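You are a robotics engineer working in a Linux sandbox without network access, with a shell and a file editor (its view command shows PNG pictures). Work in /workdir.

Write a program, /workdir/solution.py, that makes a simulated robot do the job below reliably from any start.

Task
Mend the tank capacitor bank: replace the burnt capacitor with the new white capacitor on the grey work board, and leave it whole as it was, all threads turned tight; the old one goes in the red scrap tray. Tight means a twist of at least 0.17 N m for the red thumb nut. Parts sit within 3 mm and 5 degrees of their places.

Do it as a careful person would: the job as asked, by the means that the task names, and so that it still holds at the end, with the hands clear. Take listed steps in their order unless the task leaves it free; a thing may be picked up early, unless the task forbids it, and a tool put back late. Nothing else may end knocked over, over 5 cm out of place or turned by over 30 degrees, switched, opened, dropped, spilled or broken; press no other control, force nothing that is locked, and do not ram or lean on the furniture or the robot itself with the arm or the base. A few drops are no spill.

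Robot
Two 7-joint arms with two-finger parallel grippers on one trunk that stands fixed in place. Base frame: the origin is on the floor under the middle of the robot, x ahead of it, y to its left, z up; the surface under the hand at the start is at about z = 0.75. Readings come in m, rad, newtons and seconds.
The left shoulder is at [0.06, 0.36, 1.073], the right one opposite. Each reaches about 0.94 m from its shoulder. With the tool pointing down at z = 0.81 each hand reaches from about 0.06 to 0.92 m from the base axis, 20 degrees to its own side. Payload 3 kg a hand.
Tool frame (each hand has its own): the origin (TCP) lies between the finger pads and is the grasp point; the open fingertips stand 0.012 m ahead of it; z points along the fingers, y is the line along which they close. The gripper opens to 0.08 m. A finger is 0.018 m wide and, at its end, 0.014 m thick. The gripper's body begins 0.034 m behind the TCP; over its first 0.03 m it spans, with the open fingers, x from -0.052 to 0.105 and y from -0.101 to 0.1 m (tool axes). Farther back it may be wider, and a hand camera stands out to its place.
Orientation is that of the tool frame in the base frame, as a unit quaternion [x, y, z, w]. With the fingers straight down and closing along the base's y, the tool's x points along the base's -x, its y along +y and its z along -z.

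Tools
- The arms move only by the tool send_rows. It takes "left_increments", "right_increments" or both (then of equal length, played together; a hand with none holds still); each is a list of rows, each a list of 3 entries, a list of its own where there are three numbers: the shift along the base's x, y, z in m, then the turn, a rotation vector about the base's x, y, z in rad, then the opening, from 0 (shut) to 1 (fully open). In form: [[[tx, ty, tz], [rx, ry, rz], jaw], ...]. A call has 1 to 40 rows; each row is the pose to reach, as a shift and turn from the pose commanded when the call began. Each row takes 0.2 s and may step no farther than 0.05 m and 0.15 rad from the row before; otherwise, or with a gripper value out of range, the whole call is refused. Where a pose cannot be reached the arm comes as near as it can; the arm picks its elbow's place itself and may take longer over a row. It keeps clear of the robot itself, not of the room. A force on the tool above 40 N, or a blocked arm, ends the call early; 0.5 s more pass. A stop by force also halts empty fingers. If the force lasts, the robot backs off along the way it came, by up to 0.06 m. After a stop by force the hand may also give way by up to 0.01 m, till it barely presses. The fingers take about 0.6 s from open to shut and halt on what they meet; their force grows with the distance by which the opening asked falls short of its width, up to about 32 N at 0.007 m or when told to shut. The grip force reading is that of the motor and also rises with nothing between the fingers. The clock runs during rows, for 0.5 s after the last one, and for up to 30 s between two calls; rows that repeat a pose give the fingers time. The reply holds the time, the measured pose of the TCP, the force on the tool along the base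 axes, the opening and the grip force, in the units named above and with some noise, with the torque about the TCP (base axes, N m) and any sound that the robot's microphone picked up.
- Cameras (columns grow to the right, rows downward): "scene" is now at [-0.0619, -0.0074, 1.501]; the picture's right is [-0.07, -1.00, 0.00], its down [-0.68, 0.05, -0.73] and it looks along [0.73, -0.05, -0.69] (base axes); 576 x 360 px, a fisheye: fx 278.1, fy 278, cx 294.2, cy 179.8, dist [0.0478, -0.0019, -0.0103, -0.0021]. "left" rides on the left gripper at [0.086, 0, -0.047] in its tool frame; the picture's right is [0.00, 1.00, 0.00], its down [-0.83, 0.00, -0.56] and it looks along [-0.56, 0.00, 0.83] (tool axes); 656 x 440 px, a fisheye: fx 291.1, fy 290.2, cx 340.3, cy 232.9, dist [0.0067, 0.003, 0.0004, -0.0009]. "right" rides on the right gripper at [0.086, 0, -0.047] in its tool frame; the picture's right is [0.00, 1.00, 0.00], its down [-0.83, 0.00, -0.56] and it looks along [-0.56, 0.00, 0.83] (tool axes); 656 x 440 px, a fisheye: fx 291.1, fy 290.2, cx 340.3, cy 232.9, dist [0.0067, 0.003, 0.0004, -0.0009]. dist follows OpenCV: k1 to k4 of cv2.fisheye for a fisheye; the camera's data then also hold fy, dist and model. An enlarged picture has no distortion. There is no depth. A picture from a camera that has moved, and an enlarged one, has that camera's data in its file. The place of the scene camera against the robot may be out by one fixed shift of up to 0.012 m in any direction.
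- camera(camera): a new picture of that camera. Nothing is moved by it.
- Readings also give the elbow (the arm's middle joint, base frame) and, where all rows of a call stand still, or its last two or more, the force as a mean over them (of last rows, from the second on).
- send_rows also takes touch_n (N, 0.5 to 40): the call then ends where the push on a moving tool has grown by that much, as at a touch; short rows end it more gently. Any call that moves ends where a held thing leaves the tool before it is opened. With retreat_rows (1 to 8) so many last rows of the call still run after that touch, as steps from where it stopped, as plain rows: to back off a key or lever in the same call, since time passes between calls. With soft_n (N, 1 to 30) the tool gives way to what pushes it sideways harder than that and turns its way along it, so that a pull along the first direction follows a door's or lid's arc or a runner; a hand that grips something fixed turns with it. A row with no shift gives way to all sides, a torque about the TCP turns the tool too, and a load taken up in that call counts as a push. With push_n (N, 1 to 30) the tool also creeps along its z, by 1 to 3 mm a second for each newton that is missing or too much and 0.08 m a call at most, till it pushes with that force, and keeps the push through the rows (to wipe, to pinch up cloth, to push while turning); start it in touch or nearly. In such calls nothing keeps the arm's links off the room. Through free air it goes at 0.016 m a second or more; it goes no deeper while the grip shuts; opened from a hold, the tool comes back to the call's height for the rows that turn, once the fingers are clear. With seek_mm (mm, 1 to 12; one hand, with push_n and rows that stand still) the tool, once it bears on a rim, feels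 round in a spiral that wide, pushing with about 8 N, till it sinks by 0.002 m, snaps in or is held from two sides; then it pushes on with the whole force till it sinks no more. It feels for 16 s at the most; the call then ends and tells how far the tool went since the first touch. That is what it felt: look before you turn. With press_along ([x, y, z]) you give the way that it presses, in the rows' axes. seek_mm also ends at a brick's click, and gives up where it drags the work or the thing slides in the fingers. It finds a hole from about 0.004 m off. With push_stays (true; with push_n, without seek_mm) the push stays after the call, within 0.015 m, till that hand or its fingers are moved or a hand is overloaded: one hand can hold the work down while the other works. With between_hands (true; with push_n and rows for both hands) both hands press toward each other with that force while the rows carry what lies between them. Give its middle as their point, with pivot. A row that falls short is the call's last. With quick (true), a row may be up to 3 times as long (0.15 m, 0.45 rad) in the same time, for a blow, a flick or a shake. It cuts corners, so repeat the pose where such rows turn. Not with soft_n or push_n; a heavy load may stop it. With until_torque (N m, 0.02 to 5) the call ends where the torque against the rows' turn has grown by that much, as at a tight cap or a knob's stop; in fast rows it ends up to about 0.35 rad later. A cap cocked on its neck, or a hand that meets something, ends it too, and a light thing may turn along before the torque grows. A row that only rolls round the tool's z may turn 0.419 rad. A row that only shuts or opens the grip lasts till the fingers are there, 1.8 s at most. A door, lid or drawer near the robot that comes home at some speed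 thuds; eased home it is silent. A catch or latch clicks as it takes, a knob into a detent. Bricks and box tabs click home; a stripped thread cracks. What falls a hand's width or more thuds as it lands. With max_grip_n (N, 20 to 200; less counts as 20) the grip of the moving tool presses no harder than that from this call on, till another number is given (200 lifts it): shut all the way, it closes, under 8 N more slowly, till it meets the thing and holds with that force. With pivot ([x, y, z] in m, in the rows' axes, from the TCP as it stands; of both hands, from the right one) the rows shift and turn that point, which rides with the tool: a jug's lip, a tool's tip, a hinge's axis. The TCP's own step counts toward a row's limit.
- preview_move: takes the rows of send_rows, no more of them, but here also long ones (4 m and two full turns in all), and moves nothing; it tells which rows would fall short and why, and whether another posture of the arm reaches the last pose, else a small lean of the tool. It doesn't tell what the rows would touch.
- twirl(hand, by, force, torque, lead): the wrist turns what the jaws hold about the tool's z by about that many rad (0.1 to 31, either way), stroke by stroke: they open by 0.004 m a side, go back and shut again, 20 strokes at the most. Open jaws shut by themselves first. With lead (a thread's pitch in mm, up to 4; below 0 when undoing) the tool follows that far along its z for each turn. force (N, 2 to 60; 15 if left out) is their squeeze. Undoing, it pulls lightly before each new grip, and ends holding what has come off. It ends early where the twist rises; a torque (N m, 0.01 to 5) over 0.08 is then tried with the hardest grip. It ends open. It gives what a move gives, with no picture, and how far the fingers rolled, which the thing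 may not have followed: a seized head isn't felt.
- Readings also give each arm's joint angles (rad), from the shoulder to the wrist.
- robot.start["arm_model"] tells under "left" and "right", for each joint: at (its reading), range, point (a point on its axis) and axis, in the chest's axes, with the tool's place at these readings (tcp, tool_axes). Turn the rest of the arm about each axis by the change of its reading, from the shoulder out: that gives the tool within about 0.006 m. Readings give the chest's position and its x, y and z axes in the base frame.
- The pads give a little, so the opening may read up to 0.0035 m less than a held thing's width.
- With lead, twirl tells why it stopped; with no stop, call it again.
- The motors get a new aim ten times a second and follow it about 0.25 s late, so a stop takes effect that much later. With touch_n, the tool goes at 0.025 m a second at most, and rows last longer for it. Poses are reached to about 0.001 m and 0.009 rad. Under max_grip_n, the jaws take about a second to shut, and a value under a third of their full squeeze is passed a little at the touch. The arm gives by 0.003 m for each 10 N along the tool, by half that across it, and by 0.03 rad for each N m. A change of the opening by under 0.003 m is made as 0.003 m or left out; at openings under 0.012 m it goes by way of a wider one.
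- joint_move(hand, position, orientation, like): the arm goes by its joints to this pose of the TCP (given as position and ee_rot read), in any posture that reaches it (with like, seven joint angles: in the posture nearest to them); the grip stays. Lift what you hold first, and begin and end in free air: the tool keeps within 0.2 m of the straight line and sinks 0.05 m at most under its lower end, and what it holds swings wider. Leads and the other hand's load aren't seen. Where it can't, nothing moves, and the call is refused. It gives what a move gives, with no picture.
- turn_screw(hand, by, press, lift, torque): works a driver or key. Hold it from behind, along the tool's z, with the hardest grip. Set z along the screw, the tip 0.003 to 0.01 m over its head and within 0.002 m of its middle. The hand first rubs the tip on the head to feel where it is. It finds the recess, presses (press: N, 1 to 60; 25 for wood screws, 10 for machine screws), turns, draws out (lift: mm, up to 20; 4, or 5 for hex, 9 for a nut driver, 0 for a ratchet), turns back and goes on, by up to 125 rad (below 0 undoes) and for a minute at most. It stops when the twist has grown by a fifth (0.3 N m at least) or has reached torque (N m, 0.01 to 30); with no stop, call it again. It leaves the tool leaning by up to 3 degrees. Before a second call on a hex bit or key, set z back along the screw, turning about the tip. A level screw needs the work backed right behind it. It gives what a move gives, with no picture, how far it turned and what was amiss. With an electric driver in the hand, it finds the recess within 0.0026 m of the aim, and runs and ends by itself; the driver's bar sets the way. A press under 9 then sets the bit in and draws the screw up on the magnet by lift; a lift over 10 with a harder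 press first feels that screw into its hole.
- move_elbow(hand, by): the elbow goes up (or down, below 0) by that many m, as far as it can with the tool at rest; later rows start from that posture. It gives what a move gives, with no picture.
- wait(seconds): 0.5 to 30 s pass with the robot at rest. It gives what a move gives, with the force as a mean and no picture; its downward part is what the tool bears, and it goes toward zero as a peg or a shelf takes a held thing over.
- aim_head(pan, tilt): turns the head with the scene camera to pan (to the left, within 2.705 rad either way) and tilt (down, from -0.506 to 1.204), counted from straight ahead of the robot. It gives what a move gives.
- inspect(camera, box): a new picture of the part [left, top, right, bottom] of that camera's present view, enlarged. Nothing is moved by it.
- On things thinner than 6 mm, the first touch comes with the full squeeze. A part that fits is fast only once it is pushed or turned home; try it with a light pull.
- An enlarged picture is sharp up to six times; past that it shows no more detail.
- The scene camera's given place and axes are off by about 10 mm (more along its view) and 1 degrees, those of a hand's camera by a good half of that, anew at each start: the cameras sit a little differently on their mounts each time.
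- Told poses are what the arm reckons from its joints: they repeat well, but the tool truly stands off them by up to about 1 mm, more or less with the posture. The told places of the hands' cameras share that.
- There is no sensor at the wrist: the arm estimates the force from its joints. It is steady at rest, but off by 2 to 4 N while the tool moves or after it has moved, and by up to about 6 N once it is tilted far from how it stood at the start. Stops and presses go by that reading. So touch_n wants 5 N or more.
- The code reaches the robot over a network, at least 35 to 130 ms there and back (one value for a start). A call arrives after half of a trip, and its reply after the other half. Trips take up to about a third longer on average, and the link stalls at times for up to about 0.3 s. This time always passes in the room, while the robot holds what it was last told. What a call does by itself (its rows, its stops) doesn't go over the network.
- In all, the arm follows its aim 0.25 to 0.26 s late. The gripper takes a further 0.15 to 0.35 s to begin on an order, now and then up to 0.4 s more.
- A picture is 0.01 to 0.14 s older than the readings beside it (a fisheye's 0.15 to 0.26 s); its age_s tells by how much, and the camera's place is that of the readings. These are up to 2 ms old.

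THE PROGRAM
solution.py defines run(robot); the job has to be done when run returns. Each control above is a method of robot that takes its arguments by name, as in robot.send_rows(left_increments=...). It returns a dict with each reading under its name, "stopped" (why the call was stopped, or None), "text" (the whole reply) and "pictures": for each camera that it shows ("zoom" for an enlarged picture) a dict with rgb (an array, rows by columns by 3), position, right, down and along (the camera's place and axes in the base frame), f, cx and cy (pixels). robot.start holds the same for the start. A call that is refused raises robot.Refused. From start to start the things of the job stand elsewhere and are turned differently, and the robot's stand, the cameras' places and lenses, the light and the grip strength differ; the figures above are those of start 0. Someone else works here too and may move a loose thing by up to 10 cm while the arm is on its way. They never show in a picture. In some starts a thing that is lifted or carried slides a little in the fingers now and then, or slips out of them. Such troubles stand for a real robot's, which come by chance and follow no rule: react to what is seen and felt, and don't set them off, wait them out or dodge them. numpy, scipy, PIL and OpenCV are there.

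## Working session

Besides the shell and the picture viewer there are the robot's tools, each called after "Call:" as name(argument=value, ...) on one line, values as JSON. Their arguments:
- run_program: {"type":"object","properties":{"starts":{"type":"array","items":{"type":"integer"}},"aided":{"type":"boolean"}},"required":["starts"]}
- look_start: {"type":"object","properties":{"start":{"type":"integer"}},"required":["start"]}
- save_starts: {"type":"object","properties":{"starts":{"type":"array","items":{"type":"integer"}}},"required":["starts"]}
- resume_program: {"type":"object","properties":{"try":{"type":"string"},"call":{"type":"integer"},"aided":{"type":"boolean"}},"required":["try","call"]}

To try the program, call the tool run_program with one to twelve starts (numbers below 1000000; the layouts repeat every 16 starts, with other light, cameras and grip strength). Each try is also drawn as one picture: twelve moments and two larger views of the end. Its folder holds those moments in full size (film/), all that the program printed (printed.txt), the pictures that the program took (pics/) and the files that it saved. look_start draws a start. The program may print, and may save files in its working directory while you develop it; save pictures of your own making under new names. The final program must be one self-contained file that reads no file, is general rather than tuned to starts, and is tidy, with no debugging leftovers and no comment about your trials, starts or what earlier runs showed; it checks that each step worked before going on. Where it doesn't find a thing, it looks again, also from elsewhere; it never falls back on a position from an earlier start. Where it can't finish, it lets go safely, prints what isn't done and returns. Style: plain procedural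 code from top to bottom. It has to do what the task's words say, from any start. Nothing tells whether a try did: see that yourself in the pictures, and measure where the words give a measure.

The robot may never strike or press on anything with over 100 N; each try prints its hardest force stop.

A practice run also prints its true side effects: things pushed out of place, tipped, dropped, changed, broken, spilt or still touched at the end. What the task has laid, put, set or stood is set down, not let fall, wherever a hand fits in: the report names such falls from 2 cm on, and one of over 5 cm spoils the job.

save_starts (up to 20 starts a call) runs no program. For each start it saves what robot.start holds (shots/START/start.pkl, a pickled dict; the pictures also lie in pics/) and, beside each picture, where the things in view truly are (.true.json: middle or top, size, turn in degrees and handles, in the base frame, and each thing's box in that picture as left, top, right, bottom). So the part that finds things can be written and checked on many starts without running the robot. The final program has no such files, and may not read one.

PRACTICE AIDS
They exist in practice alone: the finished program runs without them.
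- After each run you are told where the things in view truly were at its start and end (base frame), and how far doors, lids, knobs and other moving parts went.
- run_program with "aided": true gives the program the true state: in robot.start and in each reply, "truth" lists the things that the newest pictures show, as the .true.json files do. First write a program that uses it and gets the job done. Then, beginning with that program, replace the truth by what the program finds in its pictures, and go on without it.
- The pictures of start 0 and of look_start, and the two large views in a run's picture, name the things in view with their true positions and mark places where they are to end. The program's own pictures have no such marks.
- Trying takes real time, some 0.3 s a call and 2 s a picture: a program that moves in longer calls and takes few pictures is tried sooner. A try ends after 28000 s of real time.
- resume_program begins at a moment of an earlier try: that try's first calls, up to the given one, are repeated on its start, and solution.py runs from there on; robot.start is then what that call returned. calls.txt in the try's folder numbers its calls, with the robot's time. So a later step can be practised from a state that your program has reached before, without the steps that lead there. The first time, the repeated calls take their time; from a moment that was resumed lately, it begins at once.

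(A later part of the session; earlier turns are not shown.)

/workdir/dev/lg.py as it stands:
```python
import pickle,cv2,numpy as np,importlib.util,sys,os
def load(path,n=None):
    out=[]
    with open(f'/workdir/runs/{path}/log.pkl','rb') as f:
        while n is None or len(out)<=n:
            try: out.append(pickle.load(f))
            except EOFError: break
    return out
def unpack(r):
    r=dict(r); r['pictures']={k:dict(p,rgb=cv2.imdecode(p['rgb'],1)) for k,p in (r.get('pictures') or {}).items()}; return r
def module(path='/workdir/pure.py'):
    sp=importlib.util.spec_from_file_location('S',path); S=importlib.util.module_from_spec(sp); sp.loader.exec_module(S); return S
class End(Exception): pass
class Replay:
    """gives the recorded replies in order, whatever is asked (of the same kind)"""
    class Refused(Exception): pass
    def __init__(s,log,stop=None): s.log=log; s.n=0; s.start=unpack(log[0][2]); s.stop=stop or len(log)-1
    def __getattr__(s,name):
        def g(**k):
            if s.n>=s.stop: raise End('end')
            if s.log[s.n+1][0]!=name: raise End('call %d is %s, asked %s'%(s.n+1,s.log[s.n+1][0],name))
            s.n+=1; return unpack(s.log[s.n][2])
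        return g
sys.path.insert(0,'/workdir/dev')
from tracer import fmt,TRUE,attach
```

```bash
cd /workdir && cat src/f_handle.py src/g_run.py
```

```text
# ---------------------------------------------------------------- handling

def aim(plan, thing, target, gap):
    """Hovers over the planned pose until a fresh look no longer changes the plan."""
    goal = plan(thing, target)
    for _ in range(4):
        if goal is None:
            break
        travel(above(goal, gap, world["table"] + 0.08 * (not world["held"])))
        world["picture"] = observe()
        previous, goal = goal, plan(thing, target)
        if goal is not None and distance(goal, previous) < 0.004 and norm(turn_between(goal, previous)) < 0.1:
            break
    return goal


def sink(height, overshoot=0.0):
    """Lowers the tool to a touch, or this far past the height; tells how far above that it ends."""
    if feel_along(height - overshoot) and tool()[2, 3] > height + 0.003:
        feel_along(height - overshoot, force=9)
    return tool()[2, 3] - height


def rise_clear():
    travel(above(tool(), 0.03))


def surround(thing, grasp):
    """Lowers the open fingers round the thing."""
    if not is_sure_of(thing):
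        raise Astray("it is not where it was")
    travel(above(grasp, 0.03))
    if sink(grasp[2, 3]) > 0.003:
        raise Astray("the fingers met something on their way to it")


def check_grip(thing):
    if abs(world["reading"]["left_opening"] - thing["shape"]["width"] + 0.001) > 0.003:
        raise Astray("the fingers did not close on it")


def lift(thing):
    """Takes up the gripped thing and draws it clear of all that it sits on."""
    thing["place"], thing["doubtful"], world["held"] = "held", False, thing
    clear = above(tool(), 0.005)[2, 3]
    if feel_along(clear, force=15) and feel_along(clear, force=20):
        raise Astray("it is stuck")


def pick(thing, target):
    """Grips the thing in a way that suits the target and lifts it; false if there is no room for that."""
    world["opening"] = thing["shape"]["width"] + FINGER_ROOM
    grasp = aim(plan_grasp, thing, target, 0.05)
    entry = None if grasp is None else way_in(thing, grasp, relief(others()))
    if entry is None:
        return False
    surround(thing, entry)
    if entry is not grasp and not follow(path(tool(), grasp, 0.005), touch_n=8):
        raise Astray("the fingers met something on their way to it")
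    set_fingers(0)
    check_grip(thing)
    # The pads centre the thing and square it up; in the other directions it stays where it was.
    missed = inv(tool()) @ grasp
    thing["grip"] = (pose(missed[:3, 3] * (1, 0, 1), turn_between(pose(), missed) * (0, 1, 0))
                     @ inv(grasp) @ thing["pose"])
    lift(thing)
    return True


def let_go(thing):
    world["held"] = None
    set_fingers(thing["shape"]["width"] + FINGER_ROOM)
    rise_clear()


def line_up(thing, goal):
    """Repeats the approach until the arm's scatter leaves no point of the load far to one side."""
    for _ in range(6):
        travel(goal)
        if sideways(thing["shape"], thing["pose"], goal @ thing["grip"]) < 0.0005:
            return


def put(thing, target):
    """Sets the held thing down at the target; false, and still holding it, if it does not go there."""
    for offset in SEAT_OFFSETS if is_seat(target) else [(0, 0)] * 3:
        release = aim(plan_release, thing, target, LONGEST_SLIDE)
        if release is None:
            return False
        if target == "tray" and not is_sure_of(world["tray"]):
            find(world["tray"])
            continue
        if is_seat(target):
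            release = release @ pose((*offset, 0))
            line_up(thing, above(release, 0.004))
        else:
            travel(above(release, LONGEST_SLIDE))
        gap = sink(release[2, 3], OVERSHOOT)
        if 0.001 - OVERSHOOT < gap < (0.003 if is_seat(target) else LONGEST_SLIDE):
            thing["pose"] = nudged(thing["pose"], -UP * gap)
            let_go(thing)
            check_placed(thing, target)
            return True
        feel_along(above(release, 0.005)[2, 3], force=20)
    return False


def check_placed(thing, target):
    """Makes sure by a picture of where the thing has come to rest."""
    if is_seat(target):
        thing["place"], thing["pose"] = target, seat_pose(target)
        height = height_on_stud(thing, observe())
        stayed = height is not None and abs(height - target[1]) < 0.003
    else:
        upright = lean_of(thing["pose"]) < 0.06
        thing["pose"] = nudged(thing["pose"], turn=np.cross(thing["pose"][:3, 2], UP))
        thing["place"], thing["known"] = "loose", thing["pose"]
        observe()
        stayed = upright and thing["seen"] and not thing["toppled"]
    if not stayed:
        find(thing)


def is_at(thing, target):
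    if target == "tray":
        middle = carry(inv(world["tray"]["pose"]) @ thing["pose"], UP * thing["shape"]["top"] / 2)
        return np.abs(middle).max() < 0.036
    return thing["place"] == target if is_seat(target) else not thing["toppled"]


def drag(thing, touch, shift):
    """Presses the shut fingertips on a thing that lies in a tight corner, and draws it out."""
    world["opening"] = 0.0
    travel(above(touch, 0.02))
    if abs(sink(touch[2, 3], OVERSHOOT)) < 0.005:
        pressed = nudged(tool(), UP * -0.0015)
        follow([pressed] + path(pressed, nudged(pressed, shift), 0.005), touch_n=20)
    rise_clear()


def make_room(thing):
    """Moves a part aside that keeps the fingers from the thing, or else draws the thing away."""
    blocker = blocker_of(thing)
    if blocker:
        transfer(blocker, "aside")
    elif not is_seat(thing["place"]):
        plan = plan_drag(thing)
        if plan is not None:
            drag(thing, *plan)


def take(thing, target):
    """Takes the thing up, and tells where it can go: the target, or else a free spot on the way."""
    if thing["shape"] is NUT and is_seat(thing["place"]):
        unscrew(thing)
        return target
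    for step in (target, "parked"):
        if pick(thing, step):
            return step
    if is_sure_of(thing):
        make_room(thing)
    raise Astray("there was no room for the fingers round it")


def transfer(thing, target):
    """Moves a part to a seat on the bank, to the "tray", or to a free spot ("parked", or well "aside")."""
    for _ in range(10):
        try:
            step = take(thing, target)
            if put(thing, step):
                if step == target and is_at(thing, target):
                    return
            elif put(thing, "parked"):
                find(thing)
            else:
                raise Unfinished(f"there is no place to put the {thing['name']} down")
        except Astray as trouble:
            recover(thing, trouble)
    raise Unfinished(f"the {thing['name']} does not go where it belongs")


def recover(thing, trouble):
    """Lets go, and finds out where the thing is now, and any part near it that it may have knocked."""
    print(f"Looking for the {thing['name']} again: {trouble}.")
    let_go(thing)
    world["robot"].wait(seconds=1.5)
    if not is_seat(thing["place"]) or height_on_stud(thing, observe()) is None:
        find(thing)
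    for other in neighbours(thing):
        if other["doubtful"]:
            examine(other, other["pose"])


# ---------------------------------------------------------------- the nuts

def stroke(nut, angle):
    """Grips the nut and turns it with the wrist: above 0 undoes it, below 0 presses it on."""
    roll(0, -NUT_PRESS * (angle < 0), angle)
    check_grip(nut)
    x, height = nut["place"]
    nut["place"] = (x, float(np.clip(height + angle * LEAD_PER_RAD, NUT_SEAT, NUT_START)))
    nut["pose"] = seat_pose(nut["place"])


def swing_back(nut, end):
    """Opens the fingers and turns them to where the next stroke begins, level with the nut."""
    goal = plan_turn(nut, end)
    roll(NUT["width"] + FINGER_ROOM, goal[2, 3] - tool()[2, 3], hand_angles(goal)[0] - hand_angles(tool())[0])


def unscrew(nut):
    """Turns the nut until it follows a light pull, and lifts it off."""
    world["opening"] = NUT["width"] + FINGER_ROOM
    surround(nut, aim(plan_turn, nut, -1, 0.04))
    for _ in range(24):
        stroke(nut, np.clip((NUT_START - nut["place"][1]) / LEAD_PER_RAD + 0.3, SHORT_STROKE, WRIST_SWEEP))
        if nut["place"][1] > NUT_START - 0.0003:
            nut["grip"], start = inv(tool()) @ nudged(nut["pose"], centring(nut)), tool()
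            send([row(UP * 0.004)] * 3)
            if tool()[2, 3] - start[2, 3] > 0.0025:
                lift(nut)
                return
            send([row(UP * -0.004)])
        swing_back(nut, -1)
    rise_clear()
    raise Unfinished(f"the {nut['name']} does not come off")


def centring(nut):
    return (tool() - nut["pose"])[:3, 3] * (1, 1, 0)


def run_down(nut):
    """Turns the nut down its stud until it is about to bear on the guard."""
    for _ in range(4):
        world["opening"] = NUT["width"] + FINGER_ROOM
        grasp = aim(plan_turn, nut, 1, 0.04)
        height = height_on_stud(nut, world["picture"])
        if height is not None:
            nut["place"] = (nut["place"][0], float(np.clip(height, NUT_SEAT, NUT_START)))
            nut["pose"] = seat_pose(nut["place"])
        strokes = int((nut["place"][1] - NUT_SEAT - 0.0005) / (WRIST_SWEEP * LEAD_PER_RAD))
        if strokes <= 0:
            return
        surround(nut, at_height(grasp, plan_turn(nut, 1)[2, 3]))
        for _ in range(strokes):
            stroke(nut, -WRIST_SWEEP)
            swing_back(nut, 1)
        rise_clear()
    raise Unfinished(f"the {nut['name']} does not run down its thread")


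def twist_home():
    """Twists the nut up to the torque and gives how far the fingers rolled; inf if the torque never came."""
    reply = world["reading"] = world["robot"].twirl(
        hand="left", by=4.5, force=60, torque=NUT_TORQUE, lead=THREAD_PITCH * 1000)
    rolled = re.search(r"fingers rolled: (\S+)", reply["text"])
    return abs(float(rolled[1])) if rolled and "stopped:" in reply["text"] else np.inf


def tighten(nut):
    """Turns the nut until it no longer gives under the twist asked for."""
    world["opening"] = NUT["width"] + FINGER_ROOM
    surround(nut, aim(plan_turn, nut, 0.3, 0.04))
    rolled = np.inf
    for _ in range(8):
        stroke(nut, -SHORT_STROKE)
        swing_back(nut, 0.3)
        before, rolled = rolled, twist_home()
        # On a tight nut the fingers roll hardly at all, or a little each time where the pads slip.
        if rolled < 0.15 or max(before, rolled) < 0.55:
            rise_clear()
            return
        swing_back(nut, 0.3)
    rise_clear()
    raise Unfinished(f"the {nut['name']} does not get tight")


def persist(step, nut):
    """Repeats a step on a nut for as long as it goes astray."""
    for _ in range(4):
        try:
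            step(nut)
            return
        except Astray as trouble:
            recover(nut, trouble)
            if not is_seat(nut["place"]):
                transfer(nut, nut["seat"])
    raise Unfinished(f"the {nut['name']} cannot be turned")


# ---------------------------------------------------------------- the job

def bank_in(pictures):
    """A rough pose of the bank, from the long yellow patch of its guard; None if there is none."""
    for picture in pictures:
        for middle, length, yaw in patches(picture, dict(name="", shape=GUARD), GUARD_SEAT + 0.007):
            if 0.14 < length < 0.26:
                rough = pose(np.r_[middle[:2], world["table"] + BOARD_THICKNESS], UP * yaw)
                return rough if rough[:2, 1] @ middle[:2] < 0 else nudged(rough, turn=UP * np.pi)
    return None


def overview():
    """Finds the bank from afar, then from above, and gives the picture from above."""
    pictures = [prepared(picture) for picture in world["robot"].start["pictures"].values()]
    for y in (0.3, 0.05, -0.15, 0.15):
        world["board"]["pose"] = bank_in(pictures)
        if world["board"]["pose"] is not None:
            go_over(carry(world["board"]["pose"], (-0.06, 0.03, 0)), 0.25)
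            picture = take_picture()
            rough = world["board"]["pose"] = bank_in([picture])
            if rough is not None:
                set_bank(rough)
                return picture
        travel(hand_pose((0.6, y, 1.1), 0))
        pictures = [take_picture()]
    raise Unfinished("the bank cannot be found")


def balance_colours(picture):
    """Scales the colours so that the work board comes out a middle grey."""
    front_strip = list(product(np.linspace(-0.25, 0.25, 40), (0.06, 0.07, 0.08), [0]))
    points = carry(world["board"]["pose"], front_strip)
    points = points[unhidden(picture, points, others())]
    world["gain"] = world["gain"] * 0.55 / np.median(sample(picture, picture["image"], points[None])[0], 0)


def survey_bank(guard, nuts):
    """Measures the bank, and how the camera sits on the hand, from several sides."""
    picture = overview()
    balance_colours(picture)
    pictures = [prepared(picture, picture["hand"])]
    for x, aside in ((0, -np.pi / 2), (0.07, 0), (-0.084, np.pi / 2), (-0.084, 0), (None, None)):
        found, share = fit([world["base"], guard, *nuts], pictures, (0.02, 0.02, 0, 0, 0, 0.1),
                           reach=0.016, camera_play=CAMERA_PLAY)
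        set_bank(found)
        if x is not None:
            go_over(carry(found, (x, 0, 0)), 0.15, aside)
            pictures.append(take_picture())
    if (share or 0) < SURE:
        raise Unfinished("the bank does not look as expected")
    return pictures


def gauge_height(nut):
    """Touches the top of a nut, and moves the whole model to the height that this shows."""
    world["opening"] = NUT["width"] / 2
    top = nut["pose"][2, 3] + NUT["top"] + FINGERTIP
    travel(hand_pose(np.r_[nut["pose"][:2, 3], top + 0.03], working_heading()))
    error = sink(top, 0.03)
    rise_clear()
    if abs(error) > 0.025:
        raise Unfinished("the bank does not stand where it seemed to")
    world["table"] += error
    world["mount"][2] -= error
    for thing in others():
        thing["pose"] = nudged(thing["pose"], UP * error)


def darkest(capacitors, pictures):
    """The capacitor whose side looks darkest."""
    levels = []
    for capacitor in capacitors:
        angles, heights = np.meshgrid(np.linspace(0.6, 2.5, 12), np.linspace(0.012, 0.036, 8))
        side = np.c_[0.013 * np.cos(angles.ravel()), 0.013 * np.sin(angles.ravel()), heights.ravel()]
        points = carry(capacitor["pose"], side)
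        levels.append(np.median(np.concatenate([
            sample(picture, picture["image"], points[None])[0, unhidden(picture, points, others())].min(1)
            for picture in pictures])))
    if not min(levels) < 0.6 * sorted(levels)[1]:
        raise Unfinished("no capacitor looks burnt")
    return capacitors[np.argmin(levels)]


def spot(thing, pictures):
    """Finds a loose thing in the pictures at hand, or else by looking round."""
    found, share = max((search(thing, [picture]) for picture in pictures), key=lambda result: result[1])
    if share > SURE:
        thing["pose"] = found
    else:
        find(thing)


def mend(to_do):
    """Does the job, and strikes each step off the list when it is done."""
    world["board"] = add_thing("work board", BOARD, "fixed")
    world["base"] = add_thing("bank", BASE, "fixed")
    capacitors = [add_thing(f"capacitor {k + 1}", CAPACITOR, (x, CAPACITOR_SEAT)) for k, x in enumerate(CUPS)]
    bar = add_thing("bus bar", BAR, (0, BAR_SEAT))
    sleeves = [add_thing(f"sleeve {k + 1}", SLEEVE, (x, SLEEVE_SEAT)) for k, x in enumerate(STUDS)]
    guard = add_thing("guard", GUARD, (0, GUARD_SEAT))
    nuts = [add_thing(f"nut {k + 1}", NUT, (x, NUT_SEAT)) for k, x in enumerate(STUDS)]
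    world["tray"] = add_thing("scrap tray", TRAY)
    new = add_thing("new capacitor", CAPACITOR)

    rest_right_arm()
    pictures = survey_bank(guard, nuts)
    gauge_height(nuts[0])
    for picture in pictures:
        correct_camera(picture)
    board, share = fit([world["board"]], pictures[::2], (0.03, 0.03, 0, 0, 0, 0.1), reach=0.04)
    if not is_seen(share):
        raise Unfinished("the work board cannot be found")
    world["board"]["pose"] = board
    burnt = darkest(capacitors, pictures)
    burnt.update(name="burnt capacitor", shape=BURNT)
    spot(world["tray"], pictures)
    spot(new, pictures)
    new["seat"] = burnt["seat"]
    for nut in nuts:
        nut["seat"] = (nut["seat"][0], NUT_START)

    stack = [*nuts, guard, *sleeves, bar]
    for part in stack:
        transfer(part, "parked")
    to_do.pop(0)
    transfer(burnt, "tray")
    burnt["place"] = "scrapped"
    to_do.pop(0)
    transfer(new, new["seat"])
    to_do.pop(0)
    for part in reversed(stack):
        transfer(part, part["seat"])
    to_do.pop(0)
    # Both nuts are run down before either is tightened, lest the first one lever the stack.
    for nut in nuts:
        persist(run_down, nut)
    for nut in nuts + nuts[:1]:
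        persist(tighten, nut)
    to_do.pop(0)


def withdraw():
    """Sets down whatever is still held, and takes the hand clear of the work."""
    held = world["held"]
    try:
        if held and not put(held, "parked"):
            sink(world["table"])
    except (Unfinished, Astray) as trouble:
        print(f"The {held['name']} may not be where it was meant to rest: {trouble}.")
    world["held"] = None
    set_fingers(min(world["reading"]["left_opening"] + FINGER_ROOM, FULL_OPENING))
    feel_along(max(tool()[2, 3], world["table"] + 0.15), force=20)
    follow(drawn_in(path(tool(), at_height(tool(), max(tool()[2, 3], world["table"] + 0.25)), 0.035)))


def run(robot):
    world.clear()
    world.update(robot=robot, reading=robot.start, things=[], held=None, opening=0.04,
                 table=TABLE_HEIGHT, mount=np.zeros(6), gain=np.full(3, 1 / 255))
    to_do = ["taking the bank apart", "putting the burnt capacitor in the tray",
             "fitting the new capacitor", "putting the bank together", "tightening the nuts"]
    try:
        mend(to_do)
        print("The bank is mended.")
    except (Unfinished, Astray, robot.Refused) as trouble:
        print(f"Stopped: {trouble}. Not done: {', '.join(to_do)}.")
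    withdraw()
```

```bash
cd /workdir && ls runs/032_start31 && cat runs/032_start31/printed.txt | tail -30 && cat dev/t38.py && cat dev/calls.py && tail -60 runs/032_start31/calls.txt | cut -c1-220
```

```text
calls.txt
film
film.png
log.pkl
pics
printed.txt
solution.py
trace.txt
DROP sleeve 1 t 230.2
Looking for the sleeve 1 again: it slipped out of the fingers.
DROP nut 1 t 463.1
Looking for the nut 1 again: it slipped out of the fingers.
The bank is mended.
t 797.7 cpu 33
from lg import *
import glob,re
for run in sorted(glob.glob('/workdir/runs/'+sys.argv[1]+'_*')):
    run=os.path.basename(run); tr=open(f'/workdir/runs/{run}/trace.txt').read()
    m=re.search(r' (\d+) > tighten',tr)
    if not m: continue
    L=load(run); o=[]
    for i in range(int(m[1]),len(L)):
        n,k,r=L[i]
        if n=='camera':
            T=r['truth']; T=T['things'] if isinstance(T,dict) else T
            b=[t for t in T if t['name']=='capacitor bank base']; ns=sorted([t for t in T if t['name']=='red thumb nut'],key=lambda t:-t['centre'][0])
            s='[%s]'%' '.join('%s%d'%('F' if t['centre'][0]>0.76 else 'N',(t['yaw']-b[0]['yaw'])%360) for t in ns) if b else '[]'
            if not o or o[-1]!=s: o.append(s)
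        elif n=='twirl': o.append('tw%.1f%s'%(float(re.search(r'rolled: (\S+)',r['text'])[1]),'!' if r['stopped'] else ''))
        elif n=='send_rows' and k['left_increments'][-1][1][2]<-5 and k['left_increments'][-1][2]==0: o.append('S%.2f'%r['left_wrist_torque'][2])
    print(run[4:],*o)
from lg import *
import re
from scipy.spatial.transform import Rotation as Rot
def show(run,a,b):
    L=load(run)
    for i in range(a,min(b,len(L))):
        n,k,r=L[i]
        if n=='camera': print(i,'camera'); continue
        if 'refused' in r: print(i,n,r); continue
        d=''
        if n=='send_rows' and 'left_increments' in k:
            rows=k['left_increments']; d='%d rows to %s rz %.2f jaw %.0f %s'%(len(rows),(np.array(rows[-1][0])*1e3).round(1),rows[-1][1][2],rows[-1][2]*80,{x:y for x,y in k.items() if x!='left_increments'} or '')
        if n=='twirl': d=' | '.join(l for l in r['text'].split('\n') if re.match('fingers|strokes|stopped',l))[:110]
        if 'left_position' not in r: print(i,n,r['text'][:100]); continue
        P=np.linalg.inv(TRUE)@np.r_[r['left_position'],1]
        print(i,r['t'],d or n,'->',(P[:3]*1e3).round(1),'o%.1f'%(r['left_opening']*1e3),'F',r['left_wrist_force'],'Tz',r['left_wrist_torque'][2],(r['stopped'] or '')[:50],'SOUND' if 'sound' in r['text'] else '')
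if __name__=='__main__': show(sys.argv[1],int(sys.argv[2]),int(sys.argv[3]))
306 593.3 s send_rows
307 597.5 s send_rows
308 601.5 s send_rows
309 602.8 s send_rows
310 604.0 s send_rows
311 604.2 s camera
312 606.3 s send_rows
313 606.4 s camera
314 607.7 s send_rows
315 610.5 s send_rows
316 614.8 s send_rows
317 619.4 s send_rows
318 623.6 s send_rows
319 627.8 s send_rows
320 632.1 s send_rows
321 636.3 s send_rows
322 640.5 s send_rows
323 644.7 s send_rows
324 649.0 s send_rows
325 653.2 s send_rows
326 657.4 s send_rows
327 661.6 s send_rows
328 662.8 s send_rows
329 664.1 s send_rows
330 664.2 s camera
331 668.7 s send_rows
332 668.9 s camera
333 670.2 s send_rows
334 673.0 s send_rows
335 675.2 s send_rows
336 677.4 s send_rows
337 696.6 s twirl
338 698.4 s send_rows
339 700.6 s send_rows
340 702.9 s send_rows
341 715.9 s twirl
342 717.1 s send_rows
343 719.1 s send_rows
344 719.2 s camera
345 720.5 s send_rows
346 723.1 s send_rows
347 725.2 s send_rows
348 727.4 s send_rows
349 748.7 s twirl
350 750.1 s send_rows
351 752.5 s send_rows
352 754.9 s send_rows
353 767.6 s twirl
354 768.8 s send_rows
355 770.8 s send_rows
356 771.0 s camera
357 772.2 s send_rows
358 775.1 s send_rows
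359 777.3 s send_rows
360 779.7 s send_rows
361 792.4 s twirl
362 793.6 s send_rows
363 794.9 s send_rows
364 796.5 s send_rows
365 797.7 s send_rows
```

```bash
cd /workdir && python3 dev/calls.py 032_start31 283 366 | cut -c1-230; echo; grep -n "run_down\|tighten" runs/032_start31/trace.txt | head
```

```text
283 camera
284 533.4 3 rows to [  0.3  -0.  -12.5] rz -0.00 jaw 0  -> [-83.2   1.8 117.6] o23.7 F [0.9, 0.1, 1.0] Tz 0.03  
285 534.4 2 rows to [-0.5 -0.  -0.6] rz 0.01 jaw 0  -> [-84.1   2.5 116.7] o23.7 F [2.1, 0.2, 2.3] Tz 0.03  
286 535.5 2 rows to [0.6 0.1 0.3] rz -0.00 jaw 0  -> [-83.2   1.7 116.6] o23.7 F [1.1, 0.1, 1.0] Tz 0.1  
287 536.5 2 rows to [-0.6 -0.   0.4] rz -0.00 jaw 0  -> [-83.9   2.5 117.8] o23.7 F [0.7, -0.3, 0.8] Tz 0.1  
288 537.5 2 rows to [ 0.5 -0.1 -0.8] rz -0.00 jaw 0  -> [-83.3   1.8 116.7] o23.7 F [0.3, -1.3, 2.3] Tz 0.09  
289 539.4 7 rows to [  0.    0.  -19.9] rz 0.00 jaw 0 {'touch_n': 7} -> [-83.6   1.8 104.7] o23.7 F [1.3, 0.8, 1.7] Tz 0.16 stopped in row 6 (left hand): the force on the too 
290 540.6 1 rows to [0. 0. 0.] rz 0.00 jaw 36  -> [-83.6   1.8 104.7] o36.6 F [1.3, 1.0, 1.8] Tz 0.17  
291 541.8 3 rows to [ 0.  0. 30.] rz 0.00 jaw 36  -> [-83.7   2.3 135.2] o36.6 F [-0.1, -0.9, 1.4] Tz 0.13  
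292 camera
293 546.5 19 rows to [ 0.5 -0.4 11.4] rz 2.12 jaw 36  -> [-83.5   0.5 145.8] o36.6 F [1.0, -0.6, 0.3] Tz 0.07  
294 camera
295 548.0 3 rows to [-0.6  1.  -9.5] rz -0.00 jaw 36  -> [-82.4   2.1 137. ] o36.6 F [1.1, 0.7, 1.2] Tz 0.06  
296 550.9 11 rows to [  0.    0.  -30.7] rz 0.00 jaw 36 {'touch_n': 7} -> [-83.3   2.1 106. ] o36.6 F [1.3, -0.4, 1.4] Tz 0.15  
297 555.1 16 rows to [-0.  -0.  -1.2] rz -5.40 jaw 0  -> [-83.7   1.8 105.1] o23.4 F [2.5, -2.4, 0.5] Tz 0.02  
298 559.5 16 rows to [0.  0.  0.3] rz 5.41 jaw 36  -> [-83.7   2.2 105.3] o36.6 F [-1.1, 0.6, 1.8] Tz 0.09  
299 563.7 16 rows to [-0.  -0.  -1.2] rz -5.40 jaw 0  -> [-83.7   2.3 104.2] o23.7 F [0.9, -0.3, 1.2] Tz -0.04  
300 567.9 16 rows to [0.  0.  0.4] rz 5.39 jaw 36  -> [-82.9   2.4 104.3] o36.6 F [1.0, -0.1, 0.4] Tz 0.0  
301 572.1 16 rows to [-0.  -0.  -1.2] rz -5.40 jaw 0  -> [-83.9   2.1 103.4] o24.0 F [1.5, -2.5, 1.2] Tz -0.05  
302 576.4 16 rows to [0.  0.  0.3] rz 5.40 jaw 36  -> [-82.5   2.9 103.5] o36.0 F [1.3, 0.0, 1.3] Tz 0.11  
303 580.8 16 rows to [-0.  -0.  -1.2] rz -5.40 jaw 0  -> [-83.7   2.8 102.2] o23.7 F [-2.8, 0.6, 2.0] Tz 0.0  
304 584.8 16 rows to [0.  0.  0.7] rz 5.41 jaw 36  -> [-83.2   2.4 102.9] o36.6 F [-0.2, -0.5, 0.3] Tz 0.05  
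305 589.0 16 rows to [-0.  -0.  -1.2] rz -5.40 jaw 0  -> [-83.9   2.3 102.1] o23.7 F [3.4, -1.4, 1.1] Tz 0.08  
306 593.3 16 rows to [-0.  -0.  -0.1] rz 5.39 jaw 36  -> [-82.5   2.6 101.2] o36.6 F [0.9, -1.1, 1.9] Tz 0.12  
307 597.5 16 rows to [-0.  -0.  -1.2] rz -5.40 jaw 0  -> [-83.6   3.  100.5] o24.0 F [-2.4, -0.7, 1.4] Tz 0.1  
308 601.5 16 rows to [0.  0.  0.6] rz 5.41 jaw 36  -> [-82.7   2.2 101.3] o36.0 F [-0.3, -0.4, 0.3] Tz 0.13  
309 602.8 3 rows to [ 0.  0. 30.] rz 0.00 jaw 36  -> [-83.3   2.4 131.2] o36.0 F [1.8, -0.3, 0.8] Tz 0.15  
310 604.0 3 rows to [ 0.6 -0.5  9.9] rz -0.01 jaw 36  -> [-83.4   1.4 141.1] o36.0 F [-0.5, 1.8, 0.4] Tz -0.02  
311 camera
312 606.3 7 rows to [117.6 119.6   5.5] rz 0.20 jaw 36  -> [ 84.9   2.8 146.2] o36.0 F [-0.4, 0.0, 0.4] Tz 0.06  
313 camera
314 607.7 3 rows to [-0.  -0.3 -9.6] rz 0.00 jaw 36  -> [ 84.7   2.5 137. ] o36.0 F [0.5, 0.4, 0.3] Tz 0.11  
315 610.5 11 rows to [  0.    0.  -30.4] rz -0.00 jaw 36 {'touch_n': 7} -> [ 84.5   2.9 106.2] o36.0 F [0.1, 0.4, 1.5] Tz 0.03  
316 614.8 16 rows to [-0.  -0.  -1.2] rz -5.40 jaw 0  -> [ 84.4   3.9 105.8] o23.7 F [-3.7, 3.4, 5.2] Tz -0.02  
317 619.4 16 rows to [-0.  -0.  -0.1] rz 5.41 jaw 36  -> [ 84.1   3.  105. ] o36.9 F [-0.1, 0.5, 0.5] Tz 0.02  
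318 623.6 16 rows to [-0.  -0.  -1.2] rz -5.40 jaw 0  -> [ 84.6   2.5 104.6] o23.4 F [0.3, 1.2, 3.1] Tz 0.09  
319 627.8 16 rows to [0.  0.  0.3] rz 5.39 jaw 36  -> [ 84.    2.5 104.1] o36.3 F [1.2, 1.4, 1.8] Tz 0.1  
320 632.1 16 rows to [-0.  -0.  -1.2] rz -5.40 jaw 0  -> [ 84.6   2.7 103.5] o24.0 F [1.8, 1.7, 4.8] Tz -0.03  
321 636.3 16 rows to [0.  0.  0.5] rz 5.40 jaw 36  -> [ 84.2   2.9 103.1] o36.9 F [1.5, 1.8, 1.9] Tz 0.07  
322 640.5 16 rows to [-0.  -0.  -1.2] rz -5.40 jaw 0  -> [ 84.4   2.6 102.3] o24.0 F [-2.6, 1.6, 0.6] Tz 0.14  
323 644.7 16 rows to [0.  0.  0.9] rz 5.41 jaw 36  -> [ 84.2   2.8 103.1] o36.0 F [0.5, 0.1, 1.3] Tz 0.16  
324 649.0 16 rows to [-0.  -0.  -1.2] rz -5.40 jaw 0  -> [ 84.5   2.6 102.5] o23.4 F [0.0, 1.0, 2.9] Tz -0.02  
325 653.2 16 rows to [-0.  -0.  -0.2] rz 5.40 jaw 36  -> [ 84.6   3.  101.8] o36.3 F [1.1, -1.0, 0.8] Tz 0.02  
326 657.4 16 rows to [-0.  -0.  -1.2] rz -5.40 jaw 0  -> [ 84.6   2.7 100.8] o23.7 F [2.6, 1.1, 1.0] Tz 0.06  
327 661.6 16 rows to [0.  0.  0.6] rz 5.40 jaw 36  -> [ 83.9   1.8 101.2] o36.6 F [-1.4, 1.6, 1.1] Tz 0.11  
328 662.8 3 rows to [ 0.  0. 30.] rz 0.00 jaw 36  -> [ 84.4   2.8 131.5] o36.6 F [-0.1, -0.2, 1.1] Tz 0.01  
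329 664.1 3 rows to [0.3 0.1 9.9] rz -0.01 jaw 36  -> [ 84.9   2.5 140.8] o36.6 F [1.9, -0.7, 1.1] Tz -0.1  
330 camera
331 668.7 19 rows to [-119.3 -118.4    0.3] rz -2.10 jaw 36  -> [-82.9   3.2 141.1] o36.6 F [1.3, -0.6, 1.1] Tz 0.03  
332 camera
333 670.2 3 rows to [ -0.4  -0.2 -10. ] rz 0.00 jaw 36  -> [-83.5   3.5 131.2] o36.6 F [-0.3, 1.1, 1.4] Tz 0.11  
334 673.0 11 rows to [  0.    0.  -30.1] rz -0.00 jaw 36 {'touch_n': 7} -> [-83.7   2.8 101.5] o36.6 F [3.2, 0.8, 3.0] Tz 0.18  
335 675.2 6 rows to [-0.  -0.  -1.2] rz -1.30 jaw 0  -> [-82.7   2.9 101.2] o23.7 F [5.5, -2.0, 2.9] Tz 0.17  
336 677.4 6 rows to [-0.  -0.  -0.4] rz 1.31 jaw 36  -> [-82.8   3.2  99.9] o36.6 F [0.0, 0.2, 0.6] Tz 0.09  
337 696.6 fingers rolled: 4.503 | strokes: 3 -> [-84.    2.   99.5] o37.8 F [0.3, 0.1, 1.8] Tz -0.05  
338 698.4 6 rows to [0.  0.  1.3] rz 1.35 jaw 36  -> [-83.1   2.1 100.6] o37.8 F [0.3, 1.0, -0.5] Tz 0.16  
339 700.6 6 rows to [-0.  -0.  -1.2] rz -1.30 jaw 0  -> [-83.7   2.1 100.3] o23.7 F [-0.4, 1.9, 3.8] Tz 0.28  
340 702.9 6 rows to [0.  0.  0.3] rz 1.30 jaw 36  -> [-85.1   2.1  99.2] o36.9 F [2.3, 0.7, 1.4] Tz 0.06  
341 715.9 fingers rolled: 0.035 | strokes: 2 | stopped: the twist at the wrist rose to the torque asked for -> [-83.7   2.4  99.6] o37.5 F [0.4, -0.4, 2.5] Tz 0.09 the twist at the wrist rose to the torque asked fo 
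342 717.1 3 rows to [ 0.  0. 30.] rz 0.00 jaw 36  -> [-83.4   2.5 129.3] o37.5 F [0.4, -0.2, 1.5] Tz 0.08  
343 719.1 7 rows to [117.6 120.   12.2] rz 0.40 jaw 36  -> [ 84.2   4.3 142. ] o37.5 F [0.4, -0.8, 1.7] Tz 0.06  
344 camera
345 720.5 3 rows to [  0.    0.7 -10.5] rz 0.00 jaw 36  -> [ 84.6   4.2 130.9] o37.5 F [0.2, -0.4, 0.6] Tz 0.04  
346 723.1 10 rows to [  0.    0.  -29.4] rz 0.00 jaw 36 {'touch_n': 7} -> [ 84.6   4.5 102.1] o37.5 F [0.6, 1.6, 4.2] Tz 0.08  
347 725.2 6 rows to [-0.  -0.  -1.2] rz -1.30 jaw 0  -> [ 84.6   4.  102. ] o23.4 F [0.5, 0.5, 5.8] Tz 0.22  
348 727.4 6 rows to [-0.  -0.  -0.7] rz 1.29 jaw 36  -> [85.1  4.7 99.8] o36.6 F [0.0, 0.2, 0.6] Tz 0.05  
349 748.7 fingers rolled: 1.257 | strokes: 2 | stopped: the twist at the wrist rose to the torque asked for -> [84.9  3.8 99.6] o37.8 F [1.0, -0.1, 0.4] Tz 0.12 the twist at the wrist rose to the torque asked fo 
350 750.1 4 rows to [0.  0.  1.7] rz 0.50 jaw 36  -> [ 84.6   3.3 100.8] o37.8 F [0.5, 1.7, 0.2] Tz -0.1  
351 752.5 6 rows to [-0.  -0.  -1.2] rz -1.30 jaw 0  -> [ 84.2   3.5 101.1] o23.4 F [-1.1, -3.1, 4.1] Tz 0.3  
352 754.9 6 rows to [-0. -0. -0.] rz 1.29 jaw 36  -> [84.9  3.7 99.5] o36.3 F [1.2, 0.8, 0.6] Tz -0.01  
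353 767.6 fingers rolled: 0.0 | strokes: 2 | stopped: the twist at the wrist rose to the torque asked for -> [85.1  3.6 99.7] o37.5 F [1.2, -0.2, 0.5] Tz 0.04 the twist at the wrist rose to the torque asked fo 
354 768.8 3 rows to [ 0.  0. 30.] rz 0.00 jaw 36  -> [ 85.    3.7 130. ] o37.5 F [0.8, -0.9, 1.7] Tz 0.06  
355 770.8 7 rows to [-118.7 -119.3   10.6] rz -0.18 jaw 36  -> [-83.4   3.  140.3] o37.5 F [2.0, 1.0, -0.3] Tz 0.05  
356 camera
357 772.2 3 rows to [ 0.5 -0.1 -9.7] rz 0.00 jaw 36  -> [-82.9   3.3 130.7] o37.5 F [0.6, -0.3, 1.5] Tz 0.12  
358 775.1 11 rows to [  0.    0.  -30.1] rz -0.00 jaw 36 {'touch_n': 7} -> [-82.9   2.6 100.8] o37.5 F [0.6, 1.0, 2.5] Tz 0.13  
359 777.3 6 rows to [-0.  -0.  -1.2] rz -1.30 jaw 0  -> [-82.    2.6 100. ] o23.7 F [2.8, 1.3, 1.7] Tz 0.5  
360 779.7 6 rows to [0.  0.  0.6] rz 1.29 jaw 36  -> [-82.9   2.8 100.1] o36.6 F [1.0, 1.5, 0.4] Tz 0.12  
361 792.4 fingers rolled: 0.035 | strokes: 2 | stopped: the twist at the wrist rose to the torque asked for -> [-83.6   2.4 100. ] o37.5 F [0.9, 0.2, 0.6] Tz 0.11 the twist at the wrist rose to the torque asked fo 
362 793.6 3 rows to [ 0.  0. 30.] rz 0.00 jaw 36  -> [-83.7   2.8 129.9] o37.5 F [0.7, -0.1, 0.4] Tz 0.09  
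363 794.9 1 rows to [0. 0. 0.] rz 0.00 jaw 50  -> [-83.7   2.8 129.9] o49.5 F [0.7, -0.1, 0.4] Tz 0.09  
364 796.5 5 rows to [ 0.   0.  13.9] rz -0.00 jaw 50 {'touch_n': 20} -> [-83.8   3.  144.6] o49.5 F [1.7, 1.5, -0.5] Tz 0.09  
365 797.7 3 rows to [ 0.   0.  99.2] rz 0.00 jaw 50  -> [-83.2   2.5 243.4] o49.5 F [0.1, -0.5, 0.0] Tz -0.06  

160: 541.8 292 > run_down nut 1
167: 604.0 311 > run_down nut 2
174: 664.1 330 > tighten nut 1
177: 717.1 342 > tighten nut 2
180: 768.8 354 > tighten nut 1
```

```bash
cd /workdir && cat > dev/t100.py <<'E'
from lg import *
import re
run=sys.argv[1]
L=load(run)
a=int(sys.argv[2])
for i in range(a,len(L)):
    n,k,r=L[i]
    if n=='camera':
        T=r['truth']; T=T['things'] if isinstance(T,dict) else T
        o=[]
        for t in T:
            if t['name'] in('red thumb nut',) or 'guard' in t['name']:
                o.append('%s c%s yaw%s %s'%(t['name'][:9],t['centre'],t['yaw'],{k:v for k,v in t.items() if k in('tilt','top','size')}))
        print(i,' | '.join(o))
    if n=='twirl':
        print(i,r['text'][-700:].replace('\n',' ; '))
E
python3 dev/t100.py 032_start31 270 | cut -c1-700
```

```text
271 yellow gu c[0.763, 0.059, 0.846] yaw-135.0 {'size': [0.196, 0.034, 0.019], 'tilt': 0} | red thumb c[0.822, 0.118, 0.853] yaw55.0 {'size': [0.025, 0.025, 0.013], 'tilt': 0} | red thumb c[0.533, 0.006, 0.756] yaw67.0 {'size': [0.025, 0.025, 0.013], 'tilt': 0}
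273 yellow gu c[0.763, 0.059, 0.846] yaw-135.0 {'size': [0.196, 0.034, 0.019], 'tilt': 0} | red thumb c[0.822, 0.118, 0.853] yaw55.0 {'size': [0.025, 0.025, 0.013], 'tilt': 0} | red thumb c[0.533, 0.006, 0.756] yaw67.0 {'size': [0.025, 0.025, 0.013], 'tilt': 0}
275 yellow gu c[0.763, 0.059, 0.846] yaw-135.0 {'size': [0.196, 0.034, 0.019], 'tilt': 0} | red thumb c[0.822, 0.118, 0.853] yaw55.0 {'size': [0.025, 0.025, 0.013], 'tilt': 0} | red thumb c[0.533, 0.006, 0.756] yaw67.0 {'size': [0.025, 0.025, 0.013], 'tilt': 0}
277 yellow gu c[0.763, 0.059, 0.846] yaw-135.0 {'size': [0.196, 0.034, 0.019], 'tilt': 0} | red thumb c[0.822, 0.118, 0.853] yaw55.0 {'size': [0.025, 0.025, 0.013], 'tilt': 0} | red thumb c[0.533, 0.006, 0.756] yaw67.0 {'size': [0.025, 0.025, 0.013], 'tilt': 0}
283 yellow gu c[0.763, 0.059, 0.846] yaw-135.0 {'size': [0.196, 0.034, 0.019], 'tilt': 0} | red thumb c[0.822, 0.118, 0.853] yaw55.0 {'size': [0.025, 0.025, 0.013], 'tilt': 0} | red thumb c[0.704, -0.002, 0.878] yaw67.0 {'size': [0.025, 0.025, 0.013], 'tilt': 0}
292 yellow gu c[0.763, 0.059, 0.846] yaw-135.0 {'size': [0.196, 0.034, 0.019], 'tilt': 0} | red thumb c[0.822, 0.118, 0.853] yaw55.0 {'size': [0.025, 0.025, 0.013], 'tilt': 0} | red thumb c[0.704, -0.002, 0.853] yaw67.0 {'size': [0.025, 0.025, 0.013], 'tilt': 0}
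294 yellow gu c[0.763, 0.059, 0.846] yaw-135.0 {'size': [0.196, 0.034, 0.019], 'tilt': 0} | red thumb c[0.822, 0.118, 0.853] yaw55.0 {'size': [0.025, 0.025, 0.013], 'tilt': 0} | red thumb c[0.704, -0.002, 0.853] yaw67.0 {'size': [0.025, 0.025, 0.013], 'tilt': 0}
311 yellow gu c[0.762, 0.059, 0.846] yaw-135.0 {'size': [0.196, 0.034, 0.019], 'tilt': 0} | red thumb c[0.822, 0.117, 0.853] yaw54.0 {'size': [0.025, 0.025, 0.013], 'tilt': 0} | red thumb c[0.703, -0.001, 0.848] yaw7.0 {'size': [0.025, 0.025, 0.013], 'tilt': 0}
313 yellow gu c[0.762, 0.059, 0.846] yaw-135.0 {'size': [0.196, 0.034, 0.019], 'tilt': 0} | red thumb c[0.822, 0.117, 0.853] yaw54.0 {'size': [0.025, 0.025, 0.013], 'tilt': 0} | red thumb c[0.703, -0.001, 0.848] yaw7.0 {'size': [0.025, 0.025, 0.013], 'tilt': 0}
330 yellow gu c[0.762, 0.06, 0.846] yaw-135.0 {'size': [0.196, 0.034, 0.019], 'tilt': 0} | red thumb c[0.821, 0.119, 0.848] yaw-4.0 {'size': [0.025, 0.025, 0.013], 'tilt': 0} | red thumb c[0.703, -0.001, 0.848] yaw7.0 {'size': [0.025, 0.025, 0.013], 'tilt': 0}
332 yellow gu c[0.762, 0.06, 0.846] yaw-135.0 {'size': [0.196, 0.034, 0.019], 'tilt': 0} | red thumb c[0.821, 0.119, 0.848] yaw-4.0 {'size': [0.025, 0.025, 0.013], 'tilt': 0} | red thumb c[0.703, -0.001, 0.848] yaw7.0 {'size': [0.025, 0.025, 0.013], 'tilt': 0}
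337 t_torque: [-0.03, 0.04, -0.05] ; left_opening: 0.0378 ; left_finger_force: 0.0 ; left_joint angles: [0.271, 0.881, 0.332, 1.337, -0.298, 0.984, -1.244] ; left_elbow: [0.3349, 0.2561, 1.214] ; right_position: [0.4195, -0.3598, 1.0999] ; right_ee_rot: [-0.001, 1.0, 0.0, 0.0] ; right_wrist_force: [-0.2, -0.8, -0.6] ; right_mean force: [-0.37, -0.9, -0.48] ; right_wrist_torque: [0.06, 0.08, -0.02] ; right_opening: 0.0801 ; right_finger_force: 0.0 ; right_joint angles: [0.016, -0.614, -0.014, 2.58, -0.009, 1.175, 0.007] ; right_elbow: [-0.0552, -0.363, 1.379] ; chest position: [0.0, 0.0002, 1.0731] ; chest axes: [[1.0, 0.0, 0.0], [0.0, 1.0, 0.0], [0.0, 0.0, 1.0]] ; head pan, tilt: [0.051, 0.8
341 _finger_force: 0.1 ; left_joint angles: [0.412, 0.843, 0.134, 1.367, -0.12, 0.934, -0.175] ; left_elbow: [0.322, 0.234, 1.222] ; right_position: [0.4195, -0.3598, 1.0999] ; right_ee_rot: [-0.001, 1.0, 0.0, 0.0] ; right_wrist_force: [0.3, -2.2, -0.1] ; right_mean force: [0.29, -2.16, -0.18] ; right_wrist_torque: [0.2, 0.14, 0.01] ; right_opening: 0.0801 ; right_finger_force: 0.0 ; right_joint angles: [0.016, -0.614, -0.014, 2.58, -0.009, 1.175, 0.007] ; right_elbow: [-0.0551, -0.363, 1.3789] ; chest position: [0.0, 0.0002, 1.0731] ; chest axes: [[1.0, 0.0, 0.0], [0.0, 1.0, 0.0], [0.0, 0.0, 1.0]] ; head pan, tilt: [0.051, 0.841] ; fingers rolled: 0.035 ; strokes: 2 ; stopped: the twist at 
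344 yellow gu c[0.762, 0.059, 0.846] yaw-134.0 {'size': [0.196, 0.034, 0.019], 'tilt': 1} | red thumb c[0.821, 0.119, 0.848] yaw-3.0 {'size': [0.025, 0.025, 0.013], 'tilt': 0} | red thumb c[0.703, -0.001, 0.847] yaw-52.0 {'size': [0.025, 0.025, 0.013], 'tilt': 0}
349 _force: 0.1 ; left_joint angles: [0.253, 1.154, 0.113, 0.796, -0.105, 1.194, -0.513] ; left_elbow: [0.369, 0.2698, 1.1262] ; right_position: [0.4195, -0.3598, 1.0999] ; right_ee_rot: [-0.001, 1.0, 0.0, 0.0] ; right_wrist_force: [-0.3, -0.5, -1.1] ; right_mean force: [-0.16, -0.41, -1.01] ; right_wrist_torque: [0.05, 0.09, -0.03] ; right_opening: 0.0801 ; right_finger_force: 0.0 ; right_joint angles: [0.016, -0.614, -0.014, 2.58, -0.009, 1.175, 0.007] ; right_elbow: [-0.0549, -0.3631, 1.379] ; chest position: [0.0, 0.0002, 1.0731] ; chest axes: [[1.0, 0.0, 0.0], [0.0, 1.0, 0.0], [0.0, 0.0, 1.0]] ; head pan, tilt: [0.051, 0.841] ; fingers rolled: 1.257 ; strokes: 2 ; stopped: the twist at 
353 inger_force: 0.1 ; left_joint angles: [0.284, 1.147, 0.045, 0.803, -0.044, 1.187, -0.054] ; left_elbow: [0.3682, 0.266, 1.128] ; right_position: [0.4195, -0.3598, 1.1] ; right_ee_rot: [-0.001, 1.0, 0.0, 0.0] ; right_wrist_force: [-0.2, -0.4, -1.1] ; right_mean force: [-0.21, -0.47, -1.12] ; right_wrist_torque: [0.03, 0.11, -0.04] ; right_opening: 0.0801 ; right_finger_force: 0.1 ; right_joint angles: [0.016, -0.614, -0.014, 2.58, -0.009, 1.175, 0.007] ; right_elbow: [-0.0549, -0.3631, 1.3789] ; chest position: [0.0, 0.0002, 1.0731] ; chest axes: [[1.0, 0.0, 0.0], [0.0, 1.0, 0.0], [0.0, 0.0, 1.0]] ; head pan, tilt: [0.051, 0.841] ; fingers rolled: 0.0 ; strokes: 2 ; stopped: the twist at 
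356 yellow gu c[0.763, 0.059, 0.846] yaw-134.0 {'size': [0.196, 0.034, 0.019], 'tilt': 0} | red thumb c[0.821, 0.119, 0.848] yaw139.0 {'size': [0.025, 0.025, 0.013], 'tilt': 0} | red thumb c[0.704, -0.001, 0.847] yaw-52.0 {'size': [0.025, 0.025, 0.013], 'tilt': 0}
361 _force: 0.1 ; left_joint angles: [0.428, 0.845, 0.115, 1.356, -0.112, 0.949, -0.065] ; left_elbow: [0.321, 0.2309, 1.2212] ; right_position: [0.4195, -0.3598, 1.0999] ; right_ee_rot: [-0.001, 1.0, 0.0, 0.0] ; right_wrist_force: [-1.2, -1.0, -1.4] ; right_mean force: [-1.23, -0.91, -1.41] ; right_wrist_torque: [0.07, 0.05, -0.05] ; right_opening: 0.0801 ; right_finger_force: 0.1 ; right_joint angles: [0.016, -0.614, -0.014, 2.58, -0.009, 1.175, 0.007] ; right_elbow: [-0.0549, -0.3632, 1.379] ; chest position: [0.0, 0.0002, 1.0731] ; chest axes: [[1.0, 0.0, 0.0], [0.0, 1.0, 0.0], [0.0, 0.0, 1.0]] ; head pan, tilt: [0.051, 0.841] ; fingers rolled: 0.035 ; strokes: 2 ; stopped: the twist at 
```

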